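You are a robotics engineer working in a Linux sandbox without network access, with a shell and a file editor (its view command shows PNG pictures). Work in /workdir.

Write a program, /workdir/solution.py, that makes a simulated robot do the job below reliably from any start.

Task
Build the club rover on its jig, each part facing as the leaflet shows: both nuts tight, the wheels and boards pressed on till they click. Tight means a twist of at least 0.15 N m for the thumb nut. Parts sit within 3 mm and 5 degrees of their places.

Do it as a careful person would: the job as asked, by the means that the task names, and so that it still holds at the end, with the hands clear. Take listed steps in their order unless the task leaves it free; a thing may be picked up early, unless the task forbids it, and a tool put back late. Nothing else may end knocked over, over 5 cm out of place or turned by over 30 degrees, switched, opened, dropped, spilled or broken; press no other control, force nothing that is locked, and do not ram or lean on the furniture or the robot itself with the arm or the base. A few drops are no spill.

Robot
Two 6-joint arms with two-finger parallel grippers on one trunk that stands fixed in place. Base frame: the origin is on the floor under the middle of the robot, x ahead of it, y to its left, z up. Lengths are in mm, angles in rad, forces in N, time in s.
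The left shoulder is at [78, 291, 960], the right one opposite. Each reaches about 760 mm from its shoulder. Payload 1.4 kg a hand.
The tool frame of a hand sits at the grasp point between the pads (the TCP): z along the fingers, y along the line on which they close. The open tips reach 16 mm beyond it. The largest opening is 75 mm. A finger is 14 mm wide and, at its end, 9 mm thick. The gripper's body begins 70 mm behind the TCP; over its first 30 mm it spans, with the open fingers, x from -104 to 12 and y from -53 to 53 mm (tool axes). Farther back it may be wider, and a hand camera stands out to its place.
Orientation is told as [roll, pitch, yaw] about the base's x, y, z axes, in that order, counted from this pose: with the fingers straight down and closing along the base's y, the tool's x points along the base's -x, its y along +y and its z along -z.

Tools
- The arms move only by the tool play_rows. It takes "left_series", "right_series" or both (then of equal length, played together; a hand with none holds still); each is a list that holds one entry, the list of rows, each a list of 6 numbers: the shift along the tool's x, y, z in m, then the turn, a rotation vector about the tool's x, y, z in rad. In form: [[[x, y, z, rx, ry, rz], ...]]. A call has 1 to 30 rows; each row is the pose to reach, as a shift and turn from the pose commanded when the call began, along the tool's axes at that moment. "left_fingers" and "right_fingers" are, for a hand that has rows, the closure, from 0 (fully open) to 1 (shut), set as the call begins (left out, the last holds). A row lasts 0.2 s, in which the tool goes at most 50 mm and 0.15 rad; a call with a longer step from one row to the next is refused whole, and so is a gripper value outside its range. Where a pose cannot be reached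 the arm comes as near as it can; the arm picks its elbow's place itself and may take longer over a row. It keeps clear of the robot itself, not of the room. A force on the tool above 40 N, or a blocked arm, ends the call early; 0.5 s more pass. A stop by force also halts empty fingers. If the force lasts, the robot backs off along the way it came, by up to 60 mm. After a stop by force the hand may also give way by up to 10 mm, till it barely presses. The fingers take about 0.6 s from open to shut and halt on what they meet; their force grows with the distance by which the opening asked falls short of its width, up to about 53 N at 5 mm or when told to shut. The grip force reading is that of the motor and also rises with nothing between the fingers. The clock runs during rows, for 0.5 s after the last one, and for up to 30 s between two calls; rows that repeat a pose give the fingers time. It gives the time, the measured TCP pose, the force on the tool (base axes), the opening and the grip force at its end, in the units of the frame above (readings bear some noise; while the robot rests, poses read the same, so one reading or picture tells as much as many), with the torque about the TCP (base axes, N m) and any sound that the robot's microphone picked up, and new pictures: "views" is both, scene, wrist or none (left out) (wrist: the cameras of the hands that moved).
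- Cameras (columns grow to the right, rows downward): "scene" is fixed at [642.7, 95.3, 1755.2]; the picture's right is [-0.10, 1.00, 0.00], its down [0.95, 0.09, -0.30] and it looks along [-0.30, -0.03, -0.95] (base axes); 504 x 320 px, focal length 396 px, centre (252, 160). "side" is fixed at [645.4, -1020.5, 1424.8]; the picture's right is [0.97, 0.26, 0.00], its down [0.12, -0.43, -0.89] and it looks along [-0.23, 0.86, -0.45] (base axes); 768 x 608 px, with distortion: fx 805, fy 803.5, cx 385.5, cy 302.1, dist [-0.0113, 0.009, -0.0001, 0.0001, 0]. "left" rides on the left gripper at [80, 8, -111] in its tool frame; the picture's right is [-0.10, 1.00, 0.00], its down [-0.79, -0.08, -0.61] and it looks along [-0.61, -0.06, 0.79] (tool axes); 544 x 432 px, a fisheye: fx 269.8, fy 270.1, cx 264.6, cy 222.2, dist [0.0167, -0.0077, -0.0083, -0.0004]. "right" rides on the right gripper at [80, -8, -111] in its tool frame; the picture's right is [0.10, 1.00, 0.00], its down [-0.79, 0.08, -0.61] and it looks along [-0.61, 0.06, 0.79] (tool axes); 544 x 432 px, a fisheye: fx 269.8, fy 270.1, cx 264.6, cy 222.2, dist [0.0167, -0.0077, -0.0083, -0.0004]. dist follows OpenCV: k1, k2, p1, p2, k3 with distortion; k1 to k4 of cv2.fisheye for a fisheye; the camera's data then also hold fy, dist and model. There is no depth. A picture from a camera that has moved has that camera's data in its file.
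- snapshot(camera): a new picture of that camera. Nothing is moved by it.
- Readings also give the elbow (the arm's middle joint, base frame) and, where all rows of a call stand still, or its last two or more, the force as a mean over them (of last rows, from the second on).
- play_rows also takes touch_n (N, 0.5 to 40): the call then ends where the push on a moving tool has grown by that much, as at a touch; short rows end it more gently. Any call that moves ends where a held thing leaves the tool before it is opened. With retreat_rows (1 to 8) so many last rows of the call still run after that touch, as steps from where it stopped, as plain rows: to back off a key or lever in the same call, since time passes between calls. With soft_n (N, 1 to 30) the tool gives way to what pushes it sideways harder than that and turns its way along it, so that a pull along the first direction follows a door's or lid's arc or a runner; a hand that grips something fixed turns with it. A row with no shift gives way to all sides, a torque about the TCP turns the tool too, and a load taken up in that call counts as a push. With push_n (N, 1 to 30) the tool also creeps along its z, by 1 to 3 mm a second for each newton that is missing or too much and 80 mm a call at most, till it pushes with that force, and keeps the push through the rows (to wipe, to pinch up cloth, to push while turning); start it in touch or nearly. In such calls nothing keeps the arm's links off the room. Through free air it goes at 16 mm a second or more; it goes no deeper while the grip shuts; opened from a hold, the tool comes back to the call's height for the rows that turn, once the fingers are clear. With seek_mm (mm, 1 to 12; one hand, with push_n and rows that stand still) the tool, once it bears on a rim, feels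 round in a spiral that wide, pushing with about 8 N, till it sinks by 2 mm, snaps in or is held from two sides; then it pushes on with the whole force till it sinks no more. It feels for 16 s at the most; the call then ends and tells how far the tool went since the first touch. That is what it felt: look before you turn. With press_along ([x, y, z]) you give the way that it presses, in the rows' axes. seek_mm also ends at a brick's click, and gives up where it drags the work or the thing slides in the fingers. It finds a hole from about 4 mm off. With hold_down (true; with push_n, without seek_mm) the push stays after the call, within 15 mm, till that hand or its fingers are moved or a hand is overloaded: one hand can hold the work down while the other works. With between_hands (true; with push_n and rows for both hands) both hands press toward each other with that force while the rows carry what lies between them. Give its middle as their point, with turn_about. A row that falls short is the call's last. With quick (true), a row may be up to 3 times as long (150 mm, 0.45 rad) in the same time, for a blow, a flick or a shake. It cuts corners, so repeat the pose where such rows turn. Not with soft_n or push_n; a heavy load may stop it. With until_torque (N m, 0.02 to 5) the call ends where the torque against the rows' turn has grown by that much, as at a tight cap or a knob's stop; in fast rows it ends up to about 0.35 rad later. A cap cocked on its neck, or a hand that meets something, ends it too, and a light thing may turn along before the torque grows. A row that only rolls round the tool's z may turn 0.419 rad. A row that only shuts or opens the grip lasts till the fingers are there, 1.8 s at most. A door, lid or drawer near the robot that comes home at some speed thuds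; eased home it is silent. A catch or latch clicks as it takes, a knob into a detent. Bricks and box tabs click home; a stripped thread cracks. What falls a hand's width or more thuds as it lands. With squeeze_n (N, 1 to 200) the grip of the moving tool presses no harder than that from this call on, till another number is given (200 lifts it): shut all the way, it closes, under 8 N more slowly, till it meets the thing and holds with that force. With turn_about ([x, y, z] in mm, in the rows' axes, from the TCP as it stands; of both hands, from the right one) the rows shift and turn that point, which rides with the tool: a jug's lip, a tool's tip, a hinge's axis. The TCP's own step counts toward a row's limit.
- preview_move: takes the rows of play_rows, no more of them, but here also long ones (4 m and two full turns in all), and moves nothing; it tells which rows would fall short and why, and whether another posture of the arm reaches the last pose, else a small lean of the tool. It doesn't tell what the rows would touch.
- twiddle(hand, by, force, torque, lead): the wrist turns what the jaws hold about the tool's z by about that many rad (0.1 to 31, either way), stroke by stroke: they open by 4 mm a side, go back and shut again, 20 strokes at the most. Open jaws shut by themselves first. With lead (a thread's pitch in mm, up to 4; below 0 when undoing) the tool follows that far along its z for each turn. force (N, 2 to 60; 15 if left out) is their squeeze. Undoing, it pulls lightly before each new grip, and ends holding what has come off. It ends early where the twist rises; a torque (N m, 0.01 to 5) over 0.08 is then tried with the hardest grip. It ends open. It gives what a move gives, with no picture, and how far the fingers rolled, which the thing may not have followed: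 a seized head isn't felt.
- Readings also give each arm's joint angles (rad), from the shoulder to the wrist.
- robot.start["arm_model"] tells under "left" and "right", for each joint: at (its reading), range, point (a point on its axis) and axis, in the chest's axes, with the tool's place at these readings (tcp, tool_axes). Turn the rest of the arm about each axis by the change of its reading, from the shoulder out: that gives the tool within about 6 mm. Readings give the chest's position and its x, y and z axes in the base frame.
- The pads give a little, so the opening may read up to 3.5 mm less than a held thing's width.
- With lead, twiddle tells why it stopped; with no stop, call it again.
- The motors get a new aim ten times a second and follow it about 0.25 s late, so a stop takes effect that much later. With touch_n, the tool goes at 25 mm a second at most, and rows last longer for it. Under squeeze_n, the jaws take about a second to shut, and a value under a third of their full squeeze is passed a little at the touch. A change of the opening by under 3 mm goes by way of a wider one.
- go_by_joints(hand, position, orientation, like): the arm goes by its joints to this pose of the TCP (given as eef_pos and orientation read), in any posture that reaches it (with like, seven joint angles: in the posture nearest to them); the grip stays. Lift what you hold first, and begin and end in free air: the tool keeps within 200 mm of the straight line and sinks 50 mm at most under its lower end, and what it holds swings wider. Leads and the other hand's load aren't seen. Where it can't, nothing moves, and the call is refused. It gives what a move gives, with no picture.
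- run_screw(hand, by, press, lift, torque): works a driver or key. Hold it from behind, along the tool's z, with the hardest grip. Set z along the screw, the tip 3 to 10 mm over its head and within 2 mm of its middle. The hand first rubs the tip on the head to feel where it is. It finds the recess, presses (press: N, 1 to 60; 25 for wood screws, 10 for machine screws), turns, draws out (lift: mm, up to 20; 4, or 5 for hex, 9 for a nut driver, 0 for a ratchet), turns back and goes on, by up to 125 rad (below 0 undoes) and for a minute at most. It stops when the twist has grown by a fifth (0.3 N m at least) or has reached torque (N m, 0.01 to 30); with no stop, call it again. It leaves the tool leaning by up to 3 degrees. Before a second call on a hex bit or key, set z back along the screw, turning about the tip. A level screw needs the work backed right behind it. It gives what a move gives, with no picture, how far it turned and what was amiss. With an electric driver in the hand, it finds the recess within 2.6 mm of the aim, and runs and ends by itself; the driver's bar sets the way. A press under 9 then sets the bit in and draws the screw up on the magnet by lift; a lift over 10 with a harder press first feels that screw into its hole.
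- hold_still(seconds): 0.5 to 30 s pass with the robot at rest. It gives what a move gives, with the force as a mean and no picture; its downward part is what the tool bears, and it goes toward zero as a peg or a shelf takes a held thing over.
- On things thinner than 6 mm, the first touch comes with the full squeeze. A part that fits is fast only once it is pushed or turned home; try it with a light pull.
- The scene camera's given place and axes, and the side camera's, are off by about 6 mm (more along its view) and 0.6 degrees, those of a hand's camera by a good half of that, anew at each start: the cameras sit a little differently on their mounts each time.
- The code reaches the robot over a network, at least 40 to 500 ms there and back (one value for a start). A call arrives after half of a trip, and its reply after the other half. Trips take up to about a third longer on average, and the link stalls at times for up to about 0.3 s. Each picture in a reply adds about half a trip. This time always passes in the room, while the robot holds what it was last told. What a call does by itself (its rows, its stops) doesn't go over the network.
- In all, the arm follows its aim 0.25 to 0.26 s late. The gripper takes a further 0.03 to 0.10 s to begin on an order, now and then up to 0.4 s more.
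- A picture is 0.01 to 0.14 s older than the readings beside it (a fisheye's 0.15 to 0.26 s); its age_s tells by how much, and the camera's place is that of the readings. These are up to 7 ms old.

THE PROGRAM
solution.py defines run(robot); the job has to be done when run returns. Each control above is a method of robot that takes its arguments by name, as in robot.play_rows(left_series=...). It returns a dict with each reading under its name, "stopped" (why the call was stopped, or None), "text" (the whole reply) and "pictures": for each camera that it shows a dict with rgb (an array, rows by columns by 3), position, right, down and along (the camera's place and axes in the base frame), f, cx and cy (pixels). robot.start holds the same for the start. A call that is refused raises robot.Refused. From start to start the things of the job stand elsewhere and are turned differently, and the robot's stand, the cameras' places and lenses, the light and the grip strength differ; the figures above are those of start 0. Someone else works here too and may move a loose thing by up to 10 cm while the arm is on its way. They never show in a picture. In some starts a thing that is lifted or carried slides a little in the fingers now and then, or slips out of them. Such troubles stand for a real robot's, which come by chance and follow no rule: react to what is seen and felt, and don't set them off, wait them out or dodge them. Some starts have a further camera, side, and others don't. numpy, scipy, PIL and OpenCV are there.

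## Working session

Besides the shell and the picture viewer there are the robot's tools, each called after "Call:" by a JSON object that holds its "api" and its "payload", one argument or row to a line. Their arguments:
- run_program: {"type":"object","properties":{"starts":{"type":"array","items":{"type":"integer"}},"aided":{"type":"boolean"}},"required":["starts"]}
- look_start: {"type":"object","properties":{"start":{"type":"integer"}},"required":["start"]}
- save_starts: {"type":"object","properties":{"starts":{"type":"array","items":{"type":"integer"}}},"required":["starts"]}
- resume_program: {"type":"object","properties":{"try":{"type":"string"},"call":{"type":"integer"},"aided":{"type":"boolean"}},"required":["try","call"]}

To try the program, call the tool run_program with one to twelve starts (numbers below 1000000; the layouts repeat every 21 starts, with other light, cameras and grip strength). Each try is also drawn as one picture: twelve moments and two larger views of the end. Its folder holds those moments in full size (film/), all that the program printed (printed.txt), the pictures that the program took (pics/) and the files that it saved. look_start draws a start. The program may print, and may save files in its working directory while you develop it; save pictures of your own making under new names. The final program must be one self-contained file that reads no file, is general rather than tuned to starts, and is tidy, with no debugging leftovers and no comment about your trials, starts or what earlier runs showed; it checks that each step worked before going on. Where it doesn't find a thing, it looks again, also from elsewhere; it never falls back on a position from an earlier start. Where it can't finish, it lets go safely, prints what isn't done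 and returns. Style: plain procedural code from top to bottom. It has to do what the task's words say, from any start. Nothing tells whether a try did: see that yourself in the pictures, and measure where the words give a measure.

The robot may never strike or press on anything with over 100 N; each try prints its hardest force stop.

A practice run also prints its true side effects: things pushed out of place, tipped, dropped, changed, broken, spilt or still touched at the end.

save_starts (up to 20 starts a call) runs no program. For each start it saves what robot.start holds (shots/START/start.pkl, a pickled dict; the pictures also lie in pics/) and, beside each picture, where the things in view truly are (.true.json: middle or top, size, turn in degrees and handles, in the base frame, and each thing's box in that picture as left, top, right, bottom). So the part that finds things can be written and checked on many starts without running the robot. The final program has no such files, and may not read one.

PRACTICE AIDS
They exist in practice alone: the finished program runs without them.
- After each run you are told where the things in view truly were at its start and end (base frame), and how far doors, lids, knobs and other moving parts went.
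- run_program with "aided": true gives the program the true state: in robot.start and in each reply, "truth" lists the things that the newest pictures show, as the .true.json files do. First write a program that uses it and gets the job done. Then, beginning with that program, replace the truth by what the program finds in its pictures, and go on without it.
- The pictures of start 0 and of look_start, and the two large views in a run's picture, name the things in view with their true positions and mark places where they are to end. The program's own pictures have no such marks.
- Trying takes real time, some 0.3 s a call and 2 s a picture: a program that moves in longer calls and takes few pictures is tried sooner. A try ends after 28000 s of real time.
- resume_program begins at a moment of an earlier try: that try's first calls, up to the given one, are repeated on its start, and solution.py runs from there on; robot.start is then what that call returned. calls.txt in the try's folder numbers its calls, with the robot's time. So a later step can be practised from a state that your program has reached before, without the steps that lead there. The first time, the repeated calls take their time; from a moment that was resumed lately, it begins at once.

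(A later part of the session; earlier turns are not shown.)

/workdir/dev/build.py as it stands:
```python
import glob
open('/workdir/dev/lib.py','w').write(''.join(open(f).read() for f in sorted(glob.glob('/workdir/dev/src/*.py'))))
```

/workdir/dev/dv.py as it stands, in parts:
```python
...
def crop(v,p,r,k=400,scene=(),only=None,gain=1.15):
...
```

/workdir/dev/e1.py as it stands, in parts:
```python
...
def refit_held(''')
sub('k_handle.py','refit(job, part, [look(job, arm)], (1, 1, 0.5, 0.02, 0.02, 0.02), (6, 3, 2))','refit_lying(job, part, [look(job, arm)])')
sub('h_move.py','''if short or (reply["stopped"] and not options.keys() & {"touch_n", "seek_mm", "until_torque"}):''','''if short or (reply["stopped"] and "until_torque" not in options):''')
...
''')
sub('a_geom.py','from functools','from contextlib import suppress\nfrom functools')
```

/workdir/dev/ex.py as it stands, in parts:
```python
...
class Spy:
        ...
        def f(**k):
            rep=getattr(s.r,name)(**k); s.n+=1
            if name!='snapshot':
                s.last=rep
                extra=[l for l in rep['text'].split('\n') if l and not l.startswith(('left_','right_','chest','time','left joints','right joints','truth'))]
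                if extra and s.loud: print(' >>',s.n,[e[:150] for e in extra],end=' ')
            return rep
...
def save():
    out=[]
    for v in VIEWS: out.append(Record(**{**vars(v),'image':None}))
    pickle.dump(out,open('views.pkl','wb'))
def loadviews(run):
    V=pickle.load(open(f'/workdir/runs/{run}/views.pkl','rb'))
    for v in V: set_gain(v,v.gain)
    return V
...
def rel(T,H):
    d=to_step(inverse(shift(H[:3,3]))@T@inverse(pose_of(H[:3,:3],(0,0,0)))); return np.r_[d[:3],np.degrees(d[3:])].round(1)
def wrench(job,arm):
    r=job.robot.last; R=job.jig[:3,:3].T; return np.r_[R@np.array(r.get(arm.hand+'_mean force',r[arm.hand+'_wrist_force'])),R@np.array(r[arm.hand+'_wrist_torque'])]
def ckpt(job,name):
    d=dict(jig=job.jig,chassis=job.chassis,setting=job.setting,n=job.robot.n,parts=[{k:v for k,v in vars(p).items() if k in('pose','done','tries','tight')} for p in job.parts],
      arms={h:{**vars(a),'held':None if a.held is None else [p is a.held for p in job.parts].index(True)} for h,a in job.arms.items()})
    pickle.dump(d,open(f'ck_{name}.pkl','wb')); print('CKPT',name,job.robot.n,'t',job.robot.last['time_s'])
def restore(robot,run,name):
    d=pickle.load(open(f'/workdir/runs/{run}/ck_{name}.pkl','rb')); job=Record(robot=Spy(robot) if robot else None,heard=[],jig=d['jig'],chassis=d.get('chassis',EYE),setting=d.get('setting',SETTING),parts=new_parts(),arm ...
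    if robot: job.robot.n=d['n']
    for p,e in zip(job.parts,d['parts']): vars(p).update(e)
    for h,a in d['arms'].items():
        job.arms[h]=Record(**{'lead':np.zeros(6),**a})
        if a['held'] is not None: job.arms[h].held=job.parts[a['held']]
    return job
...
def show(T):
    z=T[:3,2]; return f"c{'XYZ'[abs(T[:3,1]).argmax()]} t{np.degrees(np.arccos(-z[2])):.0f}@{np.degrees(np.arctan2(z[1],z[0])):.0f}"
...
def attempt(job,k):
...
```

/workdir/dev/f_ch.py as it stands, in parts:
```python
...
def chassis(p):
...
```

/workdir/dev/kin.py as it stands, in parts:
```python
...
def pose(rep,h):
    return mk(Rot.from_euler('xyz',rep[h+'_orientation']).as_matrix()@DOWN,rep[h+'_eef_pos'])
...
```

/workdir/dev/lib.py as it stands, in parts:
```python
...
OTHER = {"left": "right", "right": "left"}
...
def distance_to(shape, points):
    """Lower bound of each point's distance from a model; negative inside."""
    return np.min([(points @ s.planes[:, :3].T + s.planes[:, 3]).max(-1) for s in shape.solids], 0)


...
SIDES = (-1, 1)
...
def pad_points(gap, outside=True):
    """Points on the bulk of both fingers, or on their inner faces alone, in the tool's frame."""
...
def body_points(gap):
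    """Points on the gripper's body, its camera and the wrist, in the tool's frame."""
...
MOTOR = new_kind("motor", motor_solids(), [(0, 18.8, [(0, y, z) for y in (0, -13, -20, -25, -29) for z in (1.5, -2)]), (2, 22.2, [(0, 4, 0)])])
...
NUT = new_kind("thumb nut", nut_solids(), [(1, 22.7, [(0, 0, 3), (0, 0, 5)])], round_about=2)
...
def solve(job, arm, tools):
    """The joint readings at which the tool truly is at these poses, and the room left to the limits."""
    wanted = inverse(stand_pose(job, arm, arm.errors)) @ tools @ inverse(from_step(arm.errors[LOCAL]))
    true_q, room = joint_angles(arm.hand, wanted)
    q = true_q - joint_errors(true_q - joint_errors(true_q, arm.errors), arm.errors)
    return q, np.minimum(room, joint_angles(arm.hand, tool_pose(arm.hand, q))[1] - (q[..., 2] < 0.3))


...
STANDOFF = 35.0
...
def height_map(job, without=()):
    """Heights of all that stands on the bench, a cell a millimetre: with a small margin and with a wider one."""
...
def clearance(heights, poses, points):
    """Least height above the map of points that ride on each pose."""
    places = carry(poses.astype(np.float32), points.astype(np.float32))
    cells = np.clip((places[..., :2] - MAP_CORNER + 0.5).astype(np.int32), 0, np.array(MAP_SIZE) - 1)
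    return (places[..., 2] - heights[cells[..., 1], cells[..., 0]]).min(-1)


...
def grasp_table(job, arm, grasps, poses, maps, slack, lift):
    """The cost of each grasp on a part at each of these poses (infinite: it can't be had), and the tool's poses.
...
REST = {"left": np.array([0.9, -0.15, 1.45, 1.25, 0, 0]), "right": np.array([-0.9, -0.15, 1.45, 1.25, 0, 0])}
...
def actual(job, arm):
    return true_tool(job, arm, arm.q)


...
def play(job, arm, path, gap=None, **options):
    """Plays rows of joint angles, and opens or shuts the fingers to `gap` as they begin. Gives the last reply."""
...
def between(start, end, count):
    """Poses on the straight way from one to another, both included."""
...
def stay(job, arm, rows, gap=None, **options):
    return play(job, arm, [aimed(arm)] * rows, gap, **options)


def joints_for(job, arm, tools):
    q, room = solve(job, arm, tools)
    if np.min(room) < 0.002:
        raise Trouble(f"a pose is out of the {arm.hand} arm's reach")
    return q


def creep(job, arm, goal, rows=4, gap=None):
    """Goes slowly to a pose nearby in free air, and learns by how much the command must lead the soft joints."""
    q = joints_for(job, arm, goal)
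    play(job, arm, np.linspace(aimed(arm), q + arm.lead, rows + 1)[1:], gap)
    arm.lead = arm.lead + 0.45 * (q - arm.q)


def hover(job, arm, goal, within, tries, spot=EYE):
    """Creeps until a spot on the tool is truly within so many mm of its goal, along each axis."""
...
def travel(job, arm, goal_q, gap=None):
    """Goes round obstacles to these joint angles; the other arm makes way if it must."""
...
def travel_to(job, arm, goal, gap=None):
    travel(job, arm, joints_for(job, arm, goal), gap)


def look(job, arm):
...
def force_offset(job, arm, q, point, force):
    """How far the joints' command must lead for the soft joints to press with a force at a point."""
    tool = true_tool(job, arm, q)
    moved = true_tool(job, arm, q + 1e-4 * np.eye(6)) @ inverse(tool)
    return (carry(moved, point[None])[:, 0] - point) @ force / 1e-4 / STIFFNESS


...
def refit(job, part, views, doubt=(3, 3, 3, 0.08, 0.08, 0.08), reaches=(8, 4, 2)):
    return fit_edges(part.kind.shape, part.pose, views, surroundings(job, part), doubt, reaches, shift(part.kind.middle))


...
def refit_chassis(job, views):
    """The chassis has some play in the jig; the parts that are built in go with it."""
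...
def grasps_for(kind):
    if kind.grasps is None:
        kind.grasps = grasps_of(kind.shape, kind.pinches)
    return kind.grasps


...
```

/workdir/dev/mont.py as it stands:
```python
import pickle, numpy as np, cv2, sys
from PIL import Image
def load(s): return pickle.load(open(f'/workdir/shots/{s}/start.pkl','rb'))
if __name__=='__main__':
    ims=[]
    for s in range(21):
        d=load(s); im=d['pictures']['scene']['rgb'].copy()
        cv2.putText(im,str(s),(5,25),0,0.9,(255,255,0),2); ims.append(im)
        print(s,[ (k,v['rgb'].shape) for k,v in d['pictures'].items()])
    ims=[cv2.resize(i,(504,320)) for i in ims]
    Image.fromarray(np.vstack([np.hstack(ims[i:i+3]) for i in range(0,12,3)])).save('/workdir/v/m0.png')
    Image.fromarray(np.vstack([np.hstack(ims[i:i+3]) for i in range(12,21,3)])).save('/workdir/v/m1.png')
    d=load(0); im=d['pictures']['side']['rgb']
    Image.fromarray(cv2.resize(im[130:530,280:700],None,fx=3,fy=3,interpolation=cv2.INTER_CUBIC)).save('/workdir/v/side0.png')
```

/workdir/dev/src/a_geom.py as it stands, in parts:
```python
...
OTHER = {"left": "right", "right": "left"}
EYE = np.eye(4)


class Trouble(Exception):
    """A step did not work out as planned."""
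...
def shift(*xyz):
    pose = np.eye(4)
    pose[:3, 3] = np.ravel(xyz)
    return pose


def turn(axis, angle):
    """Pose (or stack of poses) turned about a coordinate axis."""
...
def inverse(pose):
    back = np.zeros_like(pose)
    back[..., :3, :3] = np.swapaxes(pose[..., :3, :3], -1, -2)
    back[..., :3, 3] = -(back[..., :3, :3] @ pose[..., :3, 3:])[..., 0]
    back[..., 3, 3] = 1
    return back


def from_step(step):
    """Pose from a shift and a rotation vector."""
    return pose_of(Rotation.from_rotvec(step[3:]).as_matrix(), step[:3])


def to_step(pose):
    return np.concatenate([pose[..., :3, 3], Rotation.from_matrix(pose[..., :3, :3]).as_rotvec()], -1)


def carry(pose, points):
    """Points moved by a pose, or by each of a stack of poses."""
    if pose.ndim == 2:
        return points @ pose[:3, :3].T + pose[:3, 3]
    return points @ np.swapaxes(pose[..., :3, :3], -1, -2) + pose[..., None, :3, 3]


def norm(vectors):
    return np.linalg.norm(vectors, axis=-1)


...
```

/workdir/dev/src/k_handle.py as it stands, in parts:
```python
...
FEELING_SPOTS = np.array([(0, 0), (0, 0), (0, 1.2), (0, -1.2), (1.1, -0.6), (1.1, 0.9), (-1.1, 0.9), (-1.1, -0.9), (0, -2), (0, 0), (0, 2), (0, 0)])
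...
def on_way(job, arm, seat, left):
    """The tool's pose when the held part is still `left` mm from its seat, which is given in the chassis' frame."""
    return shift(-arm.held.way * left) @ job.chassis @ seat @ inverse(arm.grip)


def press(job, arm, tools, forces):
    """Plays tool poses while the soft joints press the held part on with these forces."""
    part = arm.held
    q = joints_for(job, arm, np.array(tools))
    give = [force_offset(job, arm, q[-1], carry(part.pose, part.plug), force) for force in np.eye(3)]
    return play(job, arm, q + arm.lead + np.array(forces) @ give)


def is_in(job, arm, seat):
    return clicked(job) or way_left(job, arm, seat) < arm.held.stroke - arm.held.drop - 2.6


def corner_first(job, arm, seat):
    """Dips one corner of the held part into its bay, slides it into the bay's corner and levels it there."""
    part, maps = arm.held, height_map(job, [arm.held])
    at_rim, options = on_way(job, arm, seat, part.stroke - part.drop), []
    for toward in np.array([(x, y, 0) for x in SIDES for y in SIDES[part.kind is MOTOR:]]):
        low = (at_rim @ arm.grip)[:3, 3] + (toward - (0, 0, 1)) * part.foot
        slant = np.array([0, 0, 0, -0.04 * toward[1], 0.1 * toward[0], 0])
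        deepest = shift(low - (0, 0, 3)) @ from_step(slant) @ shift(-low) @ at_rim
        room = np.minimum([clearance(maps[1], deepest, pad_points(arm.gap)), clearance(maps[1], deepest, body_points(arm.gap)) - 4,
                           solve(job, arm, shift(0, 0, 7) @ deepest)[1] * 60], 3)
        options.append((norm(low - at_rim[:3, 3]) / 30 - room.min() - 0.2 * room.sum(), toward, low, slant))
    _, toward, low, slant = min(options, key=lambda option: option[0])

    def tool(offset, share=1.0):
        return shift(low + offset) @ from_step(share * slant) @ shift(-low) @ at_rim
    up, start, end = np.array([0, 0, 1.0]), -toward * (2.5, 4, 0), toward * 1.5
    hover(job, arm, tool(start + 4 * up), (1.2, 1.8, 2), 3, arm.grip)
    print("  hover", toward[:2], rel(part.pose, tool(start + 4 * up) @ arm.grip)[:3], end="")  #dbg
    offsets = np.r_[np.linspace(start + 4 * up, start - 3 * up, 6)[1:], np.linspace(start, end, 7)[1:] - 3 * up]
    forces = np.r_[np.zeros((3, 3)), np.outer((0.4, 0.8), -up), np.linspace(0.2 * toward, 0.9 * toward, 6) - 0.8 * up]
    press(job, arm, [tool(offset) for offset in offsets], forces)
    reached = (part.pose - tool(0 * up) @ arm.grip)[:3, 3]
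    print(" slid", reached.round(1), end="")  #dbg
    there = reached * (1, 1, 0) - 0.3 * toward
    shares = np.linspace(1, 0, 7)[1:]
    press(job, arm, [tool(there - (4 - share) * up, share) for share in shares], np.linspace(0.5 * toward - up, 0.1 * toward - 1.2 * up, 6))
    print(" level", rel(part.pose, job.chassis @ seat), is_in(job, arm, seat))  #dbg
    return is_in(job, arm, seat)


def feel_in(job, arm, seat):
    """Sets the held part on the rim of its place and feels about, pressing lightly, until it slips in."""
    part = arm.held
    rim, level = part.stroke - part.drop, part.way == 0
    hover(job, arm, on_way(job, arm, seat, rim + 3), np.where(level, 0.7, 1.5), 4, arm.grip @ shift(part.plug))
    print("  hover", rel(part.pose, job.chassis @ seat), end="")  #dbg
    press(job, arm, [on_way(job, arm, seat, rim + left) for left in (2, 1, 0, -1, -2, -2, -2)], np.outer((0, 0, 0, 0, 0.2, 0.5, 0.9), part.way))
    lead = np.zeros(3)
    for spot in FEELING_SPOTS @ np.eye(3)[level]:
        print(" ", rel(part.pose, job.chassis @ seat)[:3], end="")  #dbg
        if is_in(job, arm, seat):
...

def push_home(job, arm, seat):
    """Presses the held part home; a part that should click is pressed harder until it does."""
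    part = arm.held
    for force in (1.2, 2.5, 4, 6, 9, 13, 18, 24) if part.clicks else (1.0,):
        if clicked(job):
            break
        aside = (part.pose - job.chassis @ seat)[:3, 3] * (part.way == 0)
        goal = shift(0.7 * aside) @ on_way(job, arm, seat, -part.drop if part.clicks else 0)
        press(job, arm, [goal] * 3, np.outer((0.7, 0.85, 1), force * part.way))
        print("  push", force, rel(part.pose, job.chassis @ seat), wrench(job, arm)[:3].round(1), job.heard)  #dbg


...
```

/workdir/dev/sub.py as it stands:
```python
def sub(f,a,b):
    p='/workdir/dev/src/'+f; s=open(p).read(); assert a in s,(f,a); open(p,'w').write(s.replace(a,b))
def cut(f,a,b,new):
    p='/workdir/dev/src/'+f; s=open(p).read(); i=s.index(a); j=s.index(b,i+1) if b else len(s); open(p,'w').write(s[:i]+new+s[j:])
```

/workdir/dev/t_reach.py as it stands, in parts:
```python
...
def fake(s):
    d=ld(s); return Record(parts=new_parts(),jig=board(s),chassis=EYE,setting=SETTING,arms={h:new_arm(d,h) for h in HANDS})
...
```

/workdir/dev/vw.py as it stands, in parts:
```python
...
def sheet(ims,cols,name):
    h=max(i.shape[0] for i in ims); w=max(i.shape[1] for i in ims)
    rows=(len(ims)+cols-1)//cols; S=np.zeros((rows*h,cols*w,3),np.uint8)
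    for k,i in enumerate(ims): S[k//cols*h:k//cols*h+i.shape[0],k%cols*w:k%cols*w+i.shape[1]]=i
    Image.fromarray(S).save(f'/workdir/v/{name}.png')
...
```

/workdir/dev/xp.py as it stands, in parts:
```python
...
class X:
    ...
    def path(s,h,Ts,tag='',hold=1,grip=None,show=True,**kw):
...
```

```bash
cd /workdir/dev; export OMP_NUM_THREADS=1 OPENBLAS_NUM_THREADS=1
cat > e2.py <<'E'
from sub import *
cut('k_handle.py','def corner_first','def push_home','''def corner_first(job, arm, seat):
    """Dips one corner of the held part into its bay, slides it into the bay's corner and levels it there."""
    part, maps = arm.held, height_map(job, [arm.held])
    at_rim, options = on_way(job, arm, seat, part.stroke - part.drop), []
    for toward in np.array([(x, y, 0) for x in SIDES for y in SIDES[part.kind is MOTOR:]]):
        low = (at_rim @ arm.grip)[:3, 3] + (toward - UP) * part.foot
        slant = np.array([0, 0, 0, -0.065 * toward[1], 0.13 * toward[0], 0])
        deepest = shift(low - 3 * UP) @ from_step(slant) @ shift(-low) @ at_rim
        room = np.minimum([clearance(maps[1], deepest, pad_points(arm.gap)), clearance(maps[1], deepest, body_points(arm.gap)) - 4,
                           solve(job, arm, shift(7 * UP + 4 * toward) @ deepest)[1] * 60], 3)
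        options.append((norm(low - at_rim[:3, 3]) / 30 - room.min() - 0.2 * room.sum(), toward, low, slant))
    _, toward, low, slant = min(options, key=lambda option: option[0])

    def tool(offset, share=1.0):
        return shift(low + offset) @ from_step(share * slant) @ shift(-low) @ at_rim
    start, end = -toward * (2.5, 3.5, 0), 4 * toward
    hover(job, arm, tool(start + 4 * UP), (1.2, 1.8, 2), 3, arm.grip)
    print("  hover", toward[:2], rel(part.pose, tool(start + 4 * UP) @ arm.grip)[:3], end="")  #dbg
    offsets = np.r_[np.linspace(start + 4 * UP, start - 3 * UP, 6)[1:], np.linspace(start, end, 7)[1:] - 3 * UP]
    tools = [tool(offset) for offset in offsets] + [tool(end - (4 - share) * UP, share) for share in np.linspace(1, 0, 7)[1:]]
    press(job, arm, tools, np.outer([0, 0, 0, 0.8, 1.6] + [2] * 12, -UP))
    print(" level", rel(part.pose, job.chassis @ seat)[:3], end="")  #dbg
    there = (part.pose - at_rim @ arm.grip)[:3, 3] * (1, 1, 0) - 0.5 * toward
    press(job, arm, [tool(offset - 5.5 * UP, 0) for offset in np.linspace(end, there, 4)[1:]], [-2 * UP] * 3)
    print(" end", rel(part.pose, job.chassis @ seat), is_in(job, arm, seat))  #dbg
    return is_in(job, arm, seat)


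def feel_in(job, arm, seat):
    """Sets the held part on the rim of its place and feels about, pressing lightly, until it slips in."""
    part = arm.held
    rim, level = part.stroke - part.drop, part.way == 0
    hover(job, arm, on_way(job, arm, seat, rim + 3), np.where(level, 0.7, 1.5), 4, arm.grip @ shift(part.plug))
    print("  hover", rel(part.pose, job.chassis @ seat), end="")  #dbg
    press(job, arm, [on_way(job, arm, seat, rim + left) for left in (2, 1, 0, -1, -2, -3, -3)], np.outer((0, 0, 0, 0, 0.5, 1, 1.6), part.way))
    lead = np.zeros(3)
    for spot in FEELING_SPOTS @ np.eye(3)[level]:
        print(" ", rel(part.pose, job.chassis @ seat)[:3], end="")  #dbg
        if is_in(job, arm, seat):
            break
        miss = (spot + carry(job.chassis @ seat, part.plug) - carry(part.pose, part.plug)) * level
        leads = np.linspace(lead, np.clip(lead + 1.4 * miss, -6, 6), 5)[1:]
        press(job, arm, [shift(step) @ on_way(job, arm, seat, rim - 3) for step in leads], [1.6 * part.way] * 4)
        lead = leads[-1]
    print(" ", is_in(job, arm, seat))  #dbg
    return is_in(job, arm, seat)


''')
sub('a_geom.py','EYE = np.eye(4)\n','EYE = np.eye(4)\nUP = np.array([0, 0, 1.0])\n')
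sub('k_handle.py','(1.2, 2.5, 4, 6, 9, 13, 18, 24) if part.clicks else (1.0,)','(2, 4, 6, 9, 13, 18, 24) if part.clicks else (2.0,)')
E
python3 e2.py; python3 build.py; cd ..; cat > solution.py <<'E'
import sys; sys.path.insert(0,'/workdir/dev')
from ex import *
def run(robot):
  try:
    job=restore(robot,'022_start11','2')
    for k in range(2,6): attempt(job,k)
  except Trouble as e: print('END',e)
  finally: save()
E
```

```text
(no output)
```

Call:
{"api": "resume_program", "payload": {
  "try": "022_start11",
  "call": 59
}}

```text
start 11: the program ran to its end; ended at 285 s after 115 calls; force stops 0; side effects: none; picture: runs/027_start11/film.png
truly, at the start (base frame, mm): battery holder middle [544.0, 262.0, 760.0], turned 85.0 degrees; gear motor middle [451.0, 136.0, 761.0], turned 85.0 degrees; gear motor middle [450.0, -177.0, 761.0], turned 95.0 degrees; motor clamp middle [446.0, 240.0, 762.0], turned -90.0 degrees; thumb nut middle [395.0, 314.0, 757.0], turned 9.0 degrees; thumb nut middle [390.0, 72.0, 757.0], turned 83.0 degrees; drive wheel middle [590.0, 140.0, 778.0], turned 180.0 degrees; drive wheel middle [590.0, -180.0, 778.0], turned 0.0 degrees; controller board middle [537.0, -370.0, 762.0], turned 54.0 degrees; line sensor middle [345.0, -249.0, 752.0], turned -97.0 degrees; sonar module middle [421.0, -313.0, 758.0], turned 86.0 degrees; knurled nut middle [619.0, -445.0, 757.0], turned 180.0 degrees; yellow banana plug middle [620.0, 464.0, 746.0], turned 91.0 degrees; yellow banana plug middle [620.0, 424.0, 746.0], turned -95.0 degrees; black banana plug middle [620.0, 488.0, 746.0], turned 112.0 degrees; red banana plug middle [620.0, 400.0, 746.0], turned 117.0 degrees
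truly, at the end (base frame, mm): battery holder middle [572.0, -21.0, 784.0], turned 90.0 degrees; gear motor middle [571.0, 32.0, 785.0], turned 35.0 degrees; gear motor middle [571.0, -74.0, 785.0], turned 139.0 degrees; motor clamp middle [581.0, -20.0, 800.0], turned -89.0 degrees; thumb nut middle [581.0, 6.0, 816.0], turned 14.0 degrees; thumb nut middle [581.0, -48.0, 816.0], turned 43.0 degrees; drive wheel middle [590.0, 140.0, 778.0], turned 180.0 degrees; drive wheel middle [590.0, -180.0, 778.0], turned 0.0 degrees; controller board middle [537.0, -370.0, 762.0], turned 54.0 degrees; line sensor middle [345.0, -249.0, 752.0], turned -97.0 degrees; sonar module middle [421.0, -313.0, 758.0], turned 86.0 degrees; rover chassis middle [525.0, -21.0, 787.0], turned -90.0 degrees; green work board middle [516.0, -20.0, 757.0], turned -90.0 degrees; rover leaflet middle [800.0, -29.0, 873.0], turned -88.0 degrees; red banana plug middle [620.0, 360.0, 746.0], turned 94.0 degrees; knurled nut middle [619.0, -445.0, 757.0], turned 180.0 degrees
## right motor right 18.8 cX t18@95 cX t15@90 2.3 t 96.3
 refit 0.56 [-0.1 -2.1  0.2 -3.1 -2.   1. ] close [0.2 0.7 0.1] gap 17.8 18.8
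 grip 0.44 124 [ 0.2 -0.3  1.6  0.2  2.3  0.7]
 watch 310 0.1 [ 0.8  0.2 -0.5] grip 0.48 278 [-1.3 -0.4 -1.   0.5 -2.4  0.3]
  hover [1 1] [ 0.1  0.5 -0.3] level [ 2.8  0.9 -2.1] end [ 1.2 -0.4 -2.6 -0.2  0.8  0.1] True
  push 2.0 [ 0.9 -0.9 -3.1 -0.3  0.6  0.2] [ 2.5 -3.9  0.8] []
 END 0.6 [-0.1 -0.5 -0.5  0.6 -0.5  0.3] chassis [ 0.1 -0.1 -0.  -0.   0.   0. ] []
CKPT 3 80 t 134.1
## clamp left 22 cY t45@0 cY t45@4 2.9 t 134.1
 refit 0.56 [ 0.   0.3  0.2 -0.3  0.8  0.1] close [-1.   0.6 -0.5] gap 20.9 22
 grip 0.47 57 [-1.3  0.2  2.2  0.1 -0.3  0.3]
 watch 310 0.0 [-0.7  0.2 -0.7] grip 0.42 156 [-0.7 -0.9 -0.5  0.8 -0.4  0.6]
  hover [ 0.4  0.5 13.8  0.1  0.   0.3]  [ 0.   0.8 11.7]  [ 0.4  0.3 10.8]  [ 0.1  0.7 11.1]  [-0.   0.3 10.9]  [ 0.5 -0.1 10.9]  [ 1.2 -0.7 11. ]  [ 0.3 -1.5 10.1]  [-1.  -0.5  9.9]  [-0.8 -0.4 10. ]  [-0.4 -1.3  1.7]  True
  push 2.0 [-0.9 -1.  -5.8 -0.1  0.2  0.1] [0.7 3.6 1.7] []
 END 0.62 [-1.2 -0.  -0.5 -0.8 -0.1  1.1] chassis [-0.  -0.3  0.1 -0.   0.   0.3] []
CKPT 4 109 t 181.7
## left thumb nut left 22.7 cX t35@55 cX t30@60 2.2 t 181.7
 refit 0.77 [ 0.1  0.2  1.4 -3.9  2.9  0.6] close [ 0.5 -0.8 -0.7] gap 21.4 22.7
 grip 0.77 64 [ 0.  -0.1  0.9  0.   2.6  0. ]
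 watch 310 0.4 [-0.5  0.8 -0.3] grip 0.67 124 [-0.7 -0.   0.2  0.1 -0.3  0.1]
  hover [ 0.3 -1.1  8.3 -0.2  0.2  0.2]  [-1.4 -0.2  2.7]  True
  push 2.0 [-0.3 -0.5  0.3 -0.   0.   0.2] [-0.1  1.4  0.2] []
 END 0.67 [-0.  -0.4  4.4 -3.2 -1.1  1.3] chassis [-0.1 -0.1  0.1  0.   0.   0.5] []
CKPT 5 132 t 221.0
## right thumb nut right 22.7 cY t32@163 cX t30@121 1.7 t 221.0
 refit 0.77 [ 1.8 -0.1  0.1 -0.5 -1.8 -0.1] close [-0.7 -0.2  0.7] gap 20.9 22.7
 grip 0.71 67 [-0.6 -0.2  0.8  0.5  1.9 -0.2]
 watch 310 0.4 [ 0.8  0.2 -0.5] grip 0.61 119 [ 0.2  0.8 -1.1  0.   0.3 -0.2]
  hover [-0.5 -0.5  8.2 -0.1  0.1 -0. ]  [-0.2 -0.3  6.3]  [-0.2 -0.2  6.9]  [-0.1 -0.2  6.6]  [ 0.  -0.2  6.5]  [-0.1  0.1  6.8]  [0.3 0.2 7.2]  [0.4 0.1 6.6]  [0.4 0.3 6.4]  [-0.2  0.1  6.6]  [-0.4 -0.   6.8]  [-0.4 -0.1  6.6]  [0.3 0.1 6.4]  False
 grip 0.57 116 [-0.3 -0.6  1.5  0.4 -0.1  0. ]
  hover [ 0.   0.9 10.4  0.1  0.  -0. ]  [ 1.5 -1.2  0.6]  True
  push 2.0 [ 1.4 -0.6 -0.9  0.   0.  -0.1] [-1.1  2.2  1.7] []
 END 0.62 [ 0.7 -0.7  4.2 -1.6  0.5 -1.7] chassis [ 0.3 -0.   0.2  0.  -0.  -0.1] []
CKPT 6 174 t 284.2
```

```bash
cd /workdir/dev; export OMP_NUM_THREADS=1 OPENBLAS_NUM_THREADS=1; cat > src/l_turn.py <<'E'


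# ---------------------------------------------------------------- tightening a nut

NUT_OPENING = 38.0


def plan_strokes(job, part):
    """The arm and grasp that can turn a nut farthest, with the nut's poses along one clockwise stroke."""
    maps, grasps = height_map(job, [part]), grasps_for(NUT)
    seat = job.chassis @ shift(0, 0, 2) @ part.home
    poses, best = seat @ turn(2, -np.radians(np.arange(0, 720, 6))), None
    for arm in job.arms.values():
        cost, tools = grasp_table(job, arm, grasps, poses[:60], maps, (NUT_OPENING - 22.7) / 2, (0, 0, 6))
        cost, swing = np.r_[cost, cost], np.tile(solve(job, arm, tools)[0][..., 5], (2, 1))
        for length in range(24, 5, -1):
            windows = np.lib.stride_tricks.sliding_window_view(np.arange(120), length)[:60]
            total = cost[windows].mean(1) + cost[windows].max(1) / 2 + 40 / length
            total[np.abs(np.diff(swing[windows], axis=1)).max(1) > 0.5] = np.inf
            first, grasp = np.unravel_index(total.argmin(), total.shape)
            if total[first, grasp] < (best.cost if best else np.inf):
                best = Record(cost=total[first, grasp], arm=arm, grasp=grasps.poses[grasp], poses=poses[windows[first]])
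    if best is None:
        raise Trouble(f"no hand can turn the {part.name}")
    return best
E
python3 build.py; cat > t2.py <<'E'
from ex import *
from t_reach import fake
import time
for s in (0,1,2,3,4,5,9,12,14,15,19):
    job=fake(s)
    if isinstance(job,tuple): job=job[0]
    for p in job.parts: p.pose=None
    for p in job.parts[:6]: p.pose=p.home
    for p in job.parts[4:6]:
        t=time.time(); b=plan_strokes(job,p); print(s,p.name,b.arm.hand,len(b.poses)*6-6,round(b.cost,1),show(b.poses[0]@b.grasp),show(b.poses[-1]@b.grasp),b.grasp[:3,3].round(0),round(time.time()-t,1))
E
cat t_reach.py | head -30; python3 t2.py
```

```text
from dv import *
from mont import load as ld
import time
def fake(s):
    d=ld(s); return Record(parts=new_parts(),jig=board(s),chassis=EYE,setting=SETTING,arms={h:new_arm(d,h) for h in HANDS})
def show(T,kind=None): 
    z=T[:3,2]; return f"c{'XYZ'[abs(T[:3,1]).argmax()]} t{np.degrees(np.arccos(-z[2])):.0f}@{np.degrees(np.arctan2(z[1],z[0])):.0f}"
if __name__=='__main__':
  for s in(0,1,11,3,4,5,9,12,14,15,19):
    job=fake(s); t=time.time(); out=[]
    for p in job.parts:
        maps=height_map(job); o=p.name[:9]
        for h,arm in job.arms.items():
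            c,T=seat_costs(job,arm,p,maps); i=c.argmin()
            if np.isfinite(c[i]): o+=f" {h[0].upper()}{c[i]:.1f} {show(T[i],p.kind)}"
        out.append(o); p.pose=p.home
    print(s,round(time.time()-t,1),' | '.join(out))
  print([len(p.kind.grasps.poses) for p in job.parts])
0 left thumb nut left 138 2.8 cX t0@0 cY t0@0 [ 0.  0. 11.] 2.7
0 right thumb nut left 138 2.9 cX t5@108 cY t5@-30 [ 1.  0. 11.] 2.1
1 left thumb nut left 138 3.0 cX t10@108 cY t10@-30 [ 1.  0. 11.] 1.7
1 right thumb nut left 138 3.2 cX t20@120 cY t20@-18 [ 3.  0. 11.] 1.6
2 left thumb nut left 114 4.0 cX t55@114 cY t55@0 [7. 0. 8.] 1.2
2 right thumb nut right 126 3.8 cY t55@180 cX t55@54 [7. 0. 8.] 1.2
3 left thumb nut right 126 3.6 cY t40@-138 cX t40@96 [5. 0. 9.] 1.5
3 right thumb nut right 138 3.1 cY t20@-144 cX t20@78 [-3.  0. 11.] 2.0
4 left thumb nut right 138 3.1 cY t15@-138 cX t15@84 [-2.  0. 11.] 2.0
4 right thumb nut right 138 2.8 cY t5@-156 cX t5@66 [ 1.  0. 11.] 1.9
5 left thumb nut right 120 3.7 cY t40@174 cX t40@54 [5. 0. 9.] 1.0
5 right thumb nut right 138 3.5 cY t35@174 cY t35@36 [-5.  0. 10.] 0.9
9 left thumb nut left 120 3.7 cX t35@126 cY t35@6 [ 5.  0. 10.] 0.9
9 right thumb nut left 126 3.8 cX t50@126 cY t50@0 [6. 0. 8.] 0.9
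12 left thumb nut right 126 3.8 cY t50@180 cX t50@54 [6. 0. 8.] 0.9
12 right thumb nut right 132 3.7 cY t50@180 cX t50@48 [6. 0. 8.] 0.9
14 left thumb nut left 126 3.8 cX t50@126 cY t50@0 [6. 0. 8.] 1.0
14 right thumb nut left 114 4.0 cX t55@114 cY t55@0 [7. 0. 8.] 1.1
15 left thumb nut left 138 3.2 cX t25@102 cY t25@-36 [ 3.  0. 10.] 1.2
15 right thumb nut left 120 3.7 cX t40@84 cY t40@-36 [5. 0. 9.] 0.9
19 left thumb nut left 138 2.8 cY t0@-174 cX t0@48 [-0.  0. 11.] 2.1
19 right thumb nut left 138 2.8 cX t0@0 cY t0@0 [ 0.  0. 11.] 1.5
```

```bash
cd /workdir; cat > solution.py <<'E'
import sys; sys.path.insert(0,'/workdir/dev')
from ex import *
def run(robot):
  try:
    job=restore(robot,'027_start11','6'); part=job.parts[4]
    b=plan_strokes(job,part); arm=b.arm; o=job.arms[OTHER[arm.hand]]; print(arm.hand,len(b.poses))
    tools=b.poses@b.grasp; travel(job,o,REST[o.hand])
    travel_to(job,arm,shift(0,0,2)@tools[0]@shift(0,0,-STANDOFF),NUT_OPENING); refit_chassis(job,[look(job,arm)])
    creep(job,arm,shift(0,0,2)@tools[0]@shift(0,0,-12)); turned=0
    sweep=between(tools[0],tools[-1],2); n=int(np.radians(6*len(tools))/.125)
    ang=np.radians(6*(len(tools)-1))*np.linspace(0,1,n+1)
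    for k in range(20):
        h=max(2.2-0.8*turned/2/np.pi,-2); path=shift(0,0,h)@b.poses[0]@turn(2,-ang)@b.grasp
        q=joints_for(job,arm,path)
        if k==0: hover(job,arm,path[0],1.2,3); lead=arm.lead
        e0=(actual(job,arm)-path[0])[:3,3]
        axis=b.poses[0][:3,3]
        push=np.array([force_offset(job,arm,x,axis,-1.5*UP) for x in q])
        stay(job,arm,4,0,squeeze_n=15); g=arm.gap
        r=play(job,arm,np.r_[q[1:]+push[1:],[q[-1]+push[-1]]]); w=wrench(job,arm); T=actual(job,arm)
        tz=w[5]+np.cross((T[:3,3]-axis)/1000,w[:3])[2]
        lag=to_step(inverse(path[-1]@inverse(b.grasp))@T@inverse(b.grasp))
        print(k,'start',e0.round(1),'gap',g,arm.gap,r[arm.hand+'_grip_force'],'tz',round(tz,3),w.round(2),'lag',lag[:3].round(1),np.degrees(lag[3:]).round(1),'t',r['time_s'],job.heard)
        turned+=ang[-1]
        back=q[::-1]+np.linspace(0,1,len(q))[:,None]*lead
        play(job,arm,np.r_[[q[-1]]*2,back[1:]],NUT_OPENING); lead=lead+.4*(q[0]-arm.q)
        if k in(11,14): ckpt(job,f's{k}')
    creep(job,arm,path[0]@shift(0,0,-35)); f=refit(job,part,[look(job,arm)]); print(rel(f.pose,job.chassis@part.home))
  except Trouble as e: print('END',e)
  finally: save()
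E
```

```text
(no output)
```

Call:
{"api": "resume_program", "payload": {
  "try": "027_start11",
  "call": 174
}}

```text
start 11: the program ran to its end; ended at 518 s after 67 calls; force stops 0; side effects: none; picture: runs/028_start11/film.png
truly, at the start (base frame, mm): battery holder middle [544.0, 262.0, 760.0], turned 85.0 degrees; gear motor middle [451.0, 136.0, 761.0], turned 85.0 degrees; gear motor middle [450.0, -177.0, 761.0], turned 95.0 degrees; motor clamp middle [446.0, 240.0, 762.0], turned -90.0 degrees; thumb nut middle [395.0, 314.0, 757.0], turned 9.0 degrees; thumb nut middle [390.0, 72.0, 757.0], turned 83.0 degrees; drive wheel middle [590.0, 140.0, 778.0], turned 180.0 degrees; drive wheel middle [590.0, -180.0, 778.0], turned 0.0 degrees; controller board middle [537.0, -370.0, 762.0], turned 54.0 degrees; line sensor middle [345.0, -249.0, 752.0], turned -97.0 degrees; sonar module middle [421.0, -313.0, 758.0], turned 86.0 degrees; knurled nut middle [619.0, -445.0, 757.0], turned 180.0 degrees; yellow banana plug middle [620.0, 464.0, 746.0], turned 91.0 degrees; yellow banana plug middle [620.0, 424.0, 746.0], turned -95.0 degrees; black banana plug middle [620.0, 488.0, 746.0], turned 112.0 degrees; red banana plug middle [620.0, 400.0, 746.0], turned 117.0 degrees
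truly, at the end (base frame, mm): battery holder middle [573.0, -21.0, 784.0], turned 90.0 degrees; gear motor middle [572.0, 32.0, 785.0], turned 43.0 degrees; gear motor middle [572.0, -74.0, 785.0], turned 140.0 degrees; motor clamp middle [582.0, -22.0, 800.0], turned -89.0 degrees; thumb nut middle [581.0, 6.0, 811.0], turned 1.0 degrees; thumb nut middle [692.0, -61.0, 749.0], turned -159.0 degrees; drive wheel middle [590.0, 140.0, 778.0], turned 180.0 degrees; drive wheel middle [590.0, -180.0, 778.0], turned 0.0 degrees; controller board middle [537.0, -370.0, 762.0], turned 54.0 degrees; line sensor middle [345.0, -249.0, 752.0], turned -97.0 degrees; sonar module middle [421.0, -313.0, 758.0], turned 86.0 degrees; rover chassis middle [525.0, -21.0, 787.0], turned -90.0 degrees; green work board middle [516.0, -20.0, 757.0], turned -90.0 degrees; rover leaflet middle [800.0, -29.0, 873.0], turned -88.0 degrees; red banana plug middle [620.0, 360.0, 746.0], turned 94.0 degrees; red banana plug middle [620.0, 400.0, 746.0], turned 117.0 degrees
[0.4 0.1 0.3] t 326.0 []
3 start [ 0.3  0.8 -0.1] gap 22.2 22.2 15.0 tz 0.121 [ -3.53 -13.99  -0.     0.16  -0.03  -0.02] lag [-1.1 -0.4 -4.6] [0.1 0.8 0. ] t 336.9 []
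4 start [ 0.   0.1 -0.5] gap 22.0 22.1 10.9 tz 0.223 [ -3.44 -15.89   0.7    0.11   0.01   0.08] lag [-0.1 -0.5 -6.2] [0.1 1.  0.3] t 348.4 []
5 start [0.5 1.5 0.8] gap 22.1 21.9 12.2 tz 0.128 [-0.62 -9.1  -0.1   0.01 -0.07  0.04] lag [-0.6 -0.5 -2.3] [0.4 0.5 0.4] t 359.3 []
6 start [-0.7  1.4  0.3] gap 22.3 22.3 13.0 tz 0.094 [-0.11 -5.8   0.1   0.04 -0.    0.04] lag [-0.2 -0.5 -2.1] [0.5 0.4 0.4] t 370.3 []
7 start [ 1.  -1.2  0.6] gap 22.2 22.2 11.9 tz 0.29 [ -4.14 -18.89  -0.1    0.07  -0.03   0.09] lag [-1.6 -0.6 -2.6] [0.1 0.4 0.2] t 381.2 []
8 start [-0.7 -1.   0.1] gap 22.2 21.9 9.4 tz -0.186 [ 3.94 18.39  1.5  -0.1   0.11 -0.01] lag [-0.6 -0.4 -1.8] [0.1 0.7 0.2] t 392.3 []
9 start [-0.5  1.5  0.1] gap 21.9 21.9 11.1 tz 0.092 [ -1.32 -11.2   -0.5    0.11  -0.1   -0.01] lag [-0.  -0.6 -2. ] [ 0.3  0.2 -0.1] t 403.0 []
10 start [-1.   0.1 -0.1] gap 22.3 22.3 10.9 tz 0.136 [ -2.43 -13.09  -0.4    0.06  -0.11   0.  ] lag [-1.4 -0.6 -4.1] [0.1 0.6 0.2] t 413.7 []
11 start [ 0.6 -0.9  0.1] gap 22.4 22.4 11.0 tz 0.142 [ -1.93 -11.4    0.3    0.09  -0.07   0.03] lag [-0.8 -0.3 -2.4] [0.2 0.7 0.2] t 424.9 []
CKPT s11 215 t 429.1
12 start [1.4 0.1 0.9] gap 22.4 22.3 10.4 tz 0.082 [-1.42 -8.3  -0.6   0.08 -0.07  0.  ] lag [-0.9 -0.8 -3.4] [0.2 0.4 0.4] t 435.8 []
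13 start [-0.3 -0.5  0.1] gap 21.9 21.9 8.9 tz 0.116 [-0.72 -8.5  -0.1  -0.06 -0.07  0.03] lag [-1.  -0.7 -3.2] [0.1 0.4 0.2] t 446.9 []
14 start [-1.9  1.5  0.9] gap 22.3 21.9 11.9 tz 0.103 [ -1.82 -10.1   -0.2    0.13  -0.04   0.01] lag [-0.2 -0.6 -2. ] [0.4 0.1 0.1] t 457.9 []
CKPT s14 224 t 462.1
15 start [ 0.5 -0.7 -0. ] gap 22.1 22.1 11.3 tz 0.12 [-1.82 -9.   -0.3   0.05 -0.07  0.03] lag [-1.  -0.4 -2.7] [0.1 0.3 0.1] t 468.6 []
16 start [ 0.6 -0.1  0.2] gap 22.7 22.4 15.5 tz 0.21 [ -4.14 -18.19   0.7    0.13  -0.04   0.04] lag [-0.4 -0.9 -2.9] [0.1 0.5 0.4] t 479.5 []
17 start [-0.8  0.4  0.8] gap 21.9 22.0 15.0 tz 0.145 [-2.32 -9.79 -0.    0.1  -0.08  0.05] lag [-0.7 -0.8 -1.2] [0.2 0.2 0. ] t 490.2 []
18 start [-0.3  0.5 -1.7] gap 21.7 21.7 12.2 tz 0.117 [-1.62 -8.3   0.2   0.08 -0.06  0.04] lag [-0.3 -0.5 -2.5] [0.2 0.3 0.4] t 501.1 []
19 start [ 0.4 -0.7  0.1] gap 22.2 22.3 14.0 tz 0.269 [ -4.24 -19.19   1.4    0.19  -0.03   0.07] lag [-1.3 -0.2 -2.7] [-0.2  0.5  0.5] t 512.2 []
[  -0.3    1.2    3.2   -3.9   -3.9 -118.5]
```

```bash
cd /workdir; head -8 runs/028_start11/printed.txt; ls runs/028_start11/film runs/028_start11; grep -n "" runs/028_start11/calls.txt | sed -n 175,186p | cut -c1-200
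```

```text
left 20
0 start [ 0.5 -1.1  0.8] gap 21.9 21.7 16.0 tz 0.264 [ -3.33 -15.59   0.1    0.15  -0.02   0.1 ] lag [-1.6 -0.5 -3.1] [0.1 0.8 0.4] t 304.6 []
1 start [1.  1.5 1.1] gap 22.0 22.0 12.3 tz 0.244 [ -2.04 -16.8   -0.7    0.12  -0.05   0.09] lag [-0.1 -0.4 -3.9] [ 0.4  0.5 -0.1] t 315.3 []
2 start [-0.1  1.3  0.3] gap 22.3 22.3 12.4 tz 0.066 [-0.62 -8.4   0.5   0.06 -0.08  0.  ] lag [ 1.3 -0.7 -0.1] [0.4 0.1 0.3] t 326.0 []
3 start [ 0.3  0.8 -0.1] gap 22.2 22.2 15.0 tz 0.121 [ -3.53 -13.99  -0.     0.16  -0.03  -0.02] lag [-1.1 -0.4 -4.6] [0.1 0.8 0. ] t 336.9 []
4 start [ 0.   0.1 -0.5] gap 22.0 22.1 10.9 tz 0.223 [ -3.44 -15.89   0.7    0.11   0.01   0.08] lag [-0.1 -0.5 -6.2] [0.1 1.  0.3] t 348.4 []
5 start [0.5 1.5 0.8] gap 22.1 21.9 12.2 tz 0.128 [-0.62 -9.1  -0.1   0.01 -0.07  0.04] lag [-0.6 -0.5 -2.3] [0.4 0.5 0.4] t 359.3 []
6 start [-0.7  1.4  0.3] gap 22.3 22.3 13.0 tz 0.094 [-0.11 -5.8   0.1   0.04 -0.    0.04] lag [-0.2 -0.5 -2.1] [0.5 0.4 0.4] t 370.3 []
runs/028_start11:
calls.txt
ck_s11.pkl
ck_s14.pkl
film
film.png
pics
printed.txt
solution.py
views.pkl

runs/028_start11/film:
00_96s.png
01_114s.png
02_128s.png
03_159s.png
04_187s.png
05_210s.png
06_252s.png
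07_282s.png
08_333s.png
09_397s.png
10_443s.png
11_518s.png
175:175 290.3 s play_rows
176:176 294.8 s play_rows
177:177 294.9 s snapshot
178:178 296.7 s play_rows
179:179 298.1 s play_rows
180:180 300.6 s play_rows
181:181 304.6 s play_rows
182:182 308.9 s play_rows
183:183 311.3 s play_rows
184:184 315.3 s play_rows
185:185 319.6 s play_rows
186:186 322.0 s play_rows
```

View /workdir/runs/028_start11/film.png

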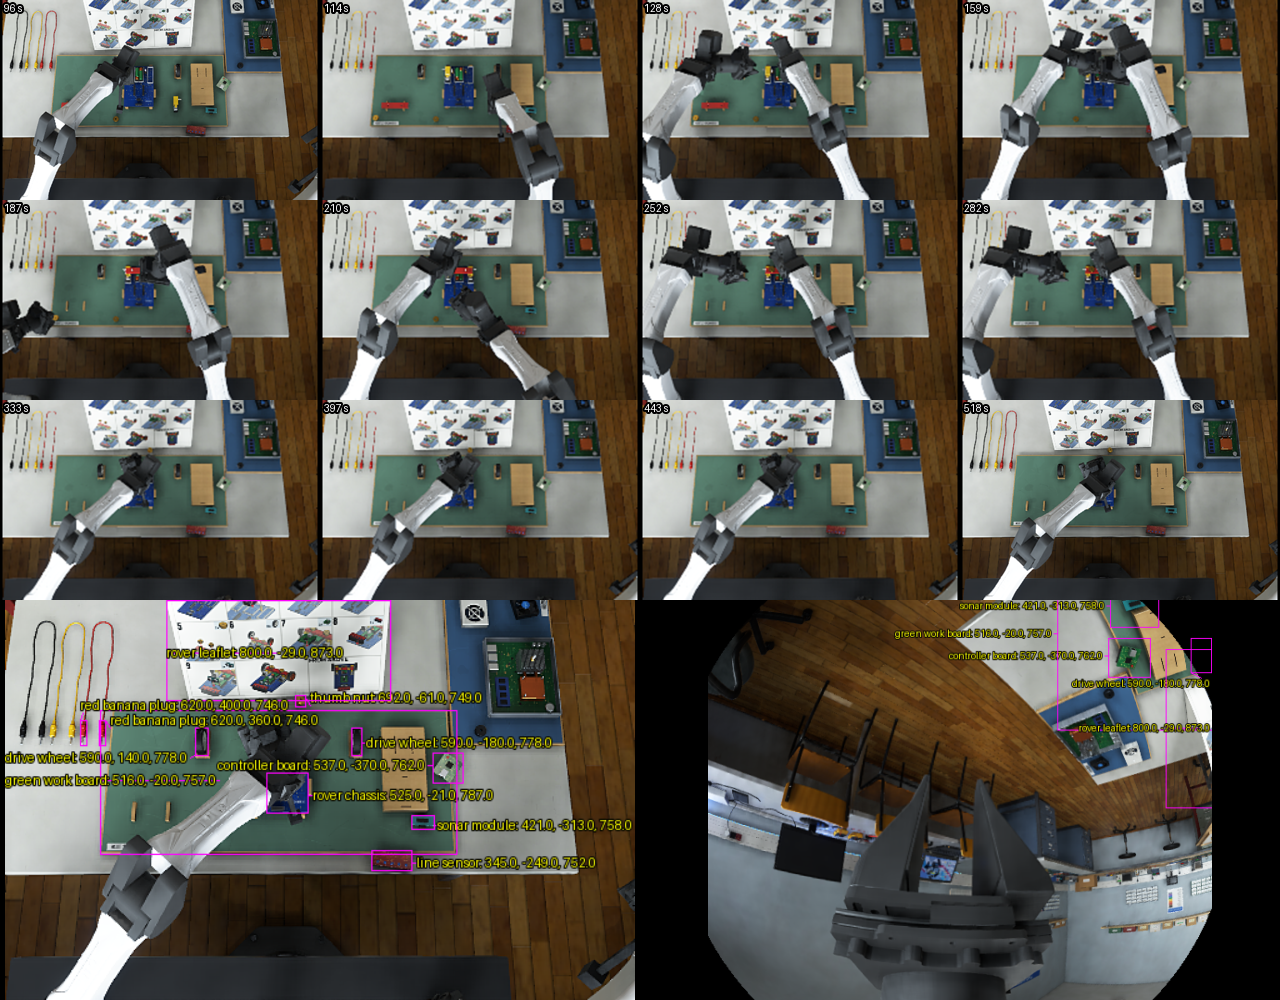

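```bash
cd /workdir/dev; export OMP_NUM_THREADS=1 OPENBLAS_NUM_THREADS=1; cat > t1.py <<'E'
from ex import *
V=loadviews('027_start11')[-2:]+loadviews('028_start11')
ims=[lab(crop(v,(0,56,810),70,380),f'{v.hand} {v.call}') for v in V]
sheet(ims,4,'a')
job=restore(None,'027_start11','6'); b=plan_strokes(job,job.parts[4]); T=b.poses@b.grasp
for t in T[::2]: print(show(t),distance_to(NUT.shape,carry(inverse(job.parts[5].pose)@t,np.r_[pad_points(38),body_points(38)])).min().round(1),end='; ')
print(job.parts[5].pose[:3,3])
E
python3 t1.py
```

```text
cX t50@114 5.2; cX t50@102 10.2; cX t50@90 14.0; cX t50@78 14.1; cX t50@66 14.7; cX t50@54 17.8; cY t50@42 22.3; cY t50@30 27.9; cY t50@18 30.7; cY t50@6 34.9; [ 27.42  55.72 815.33]
```

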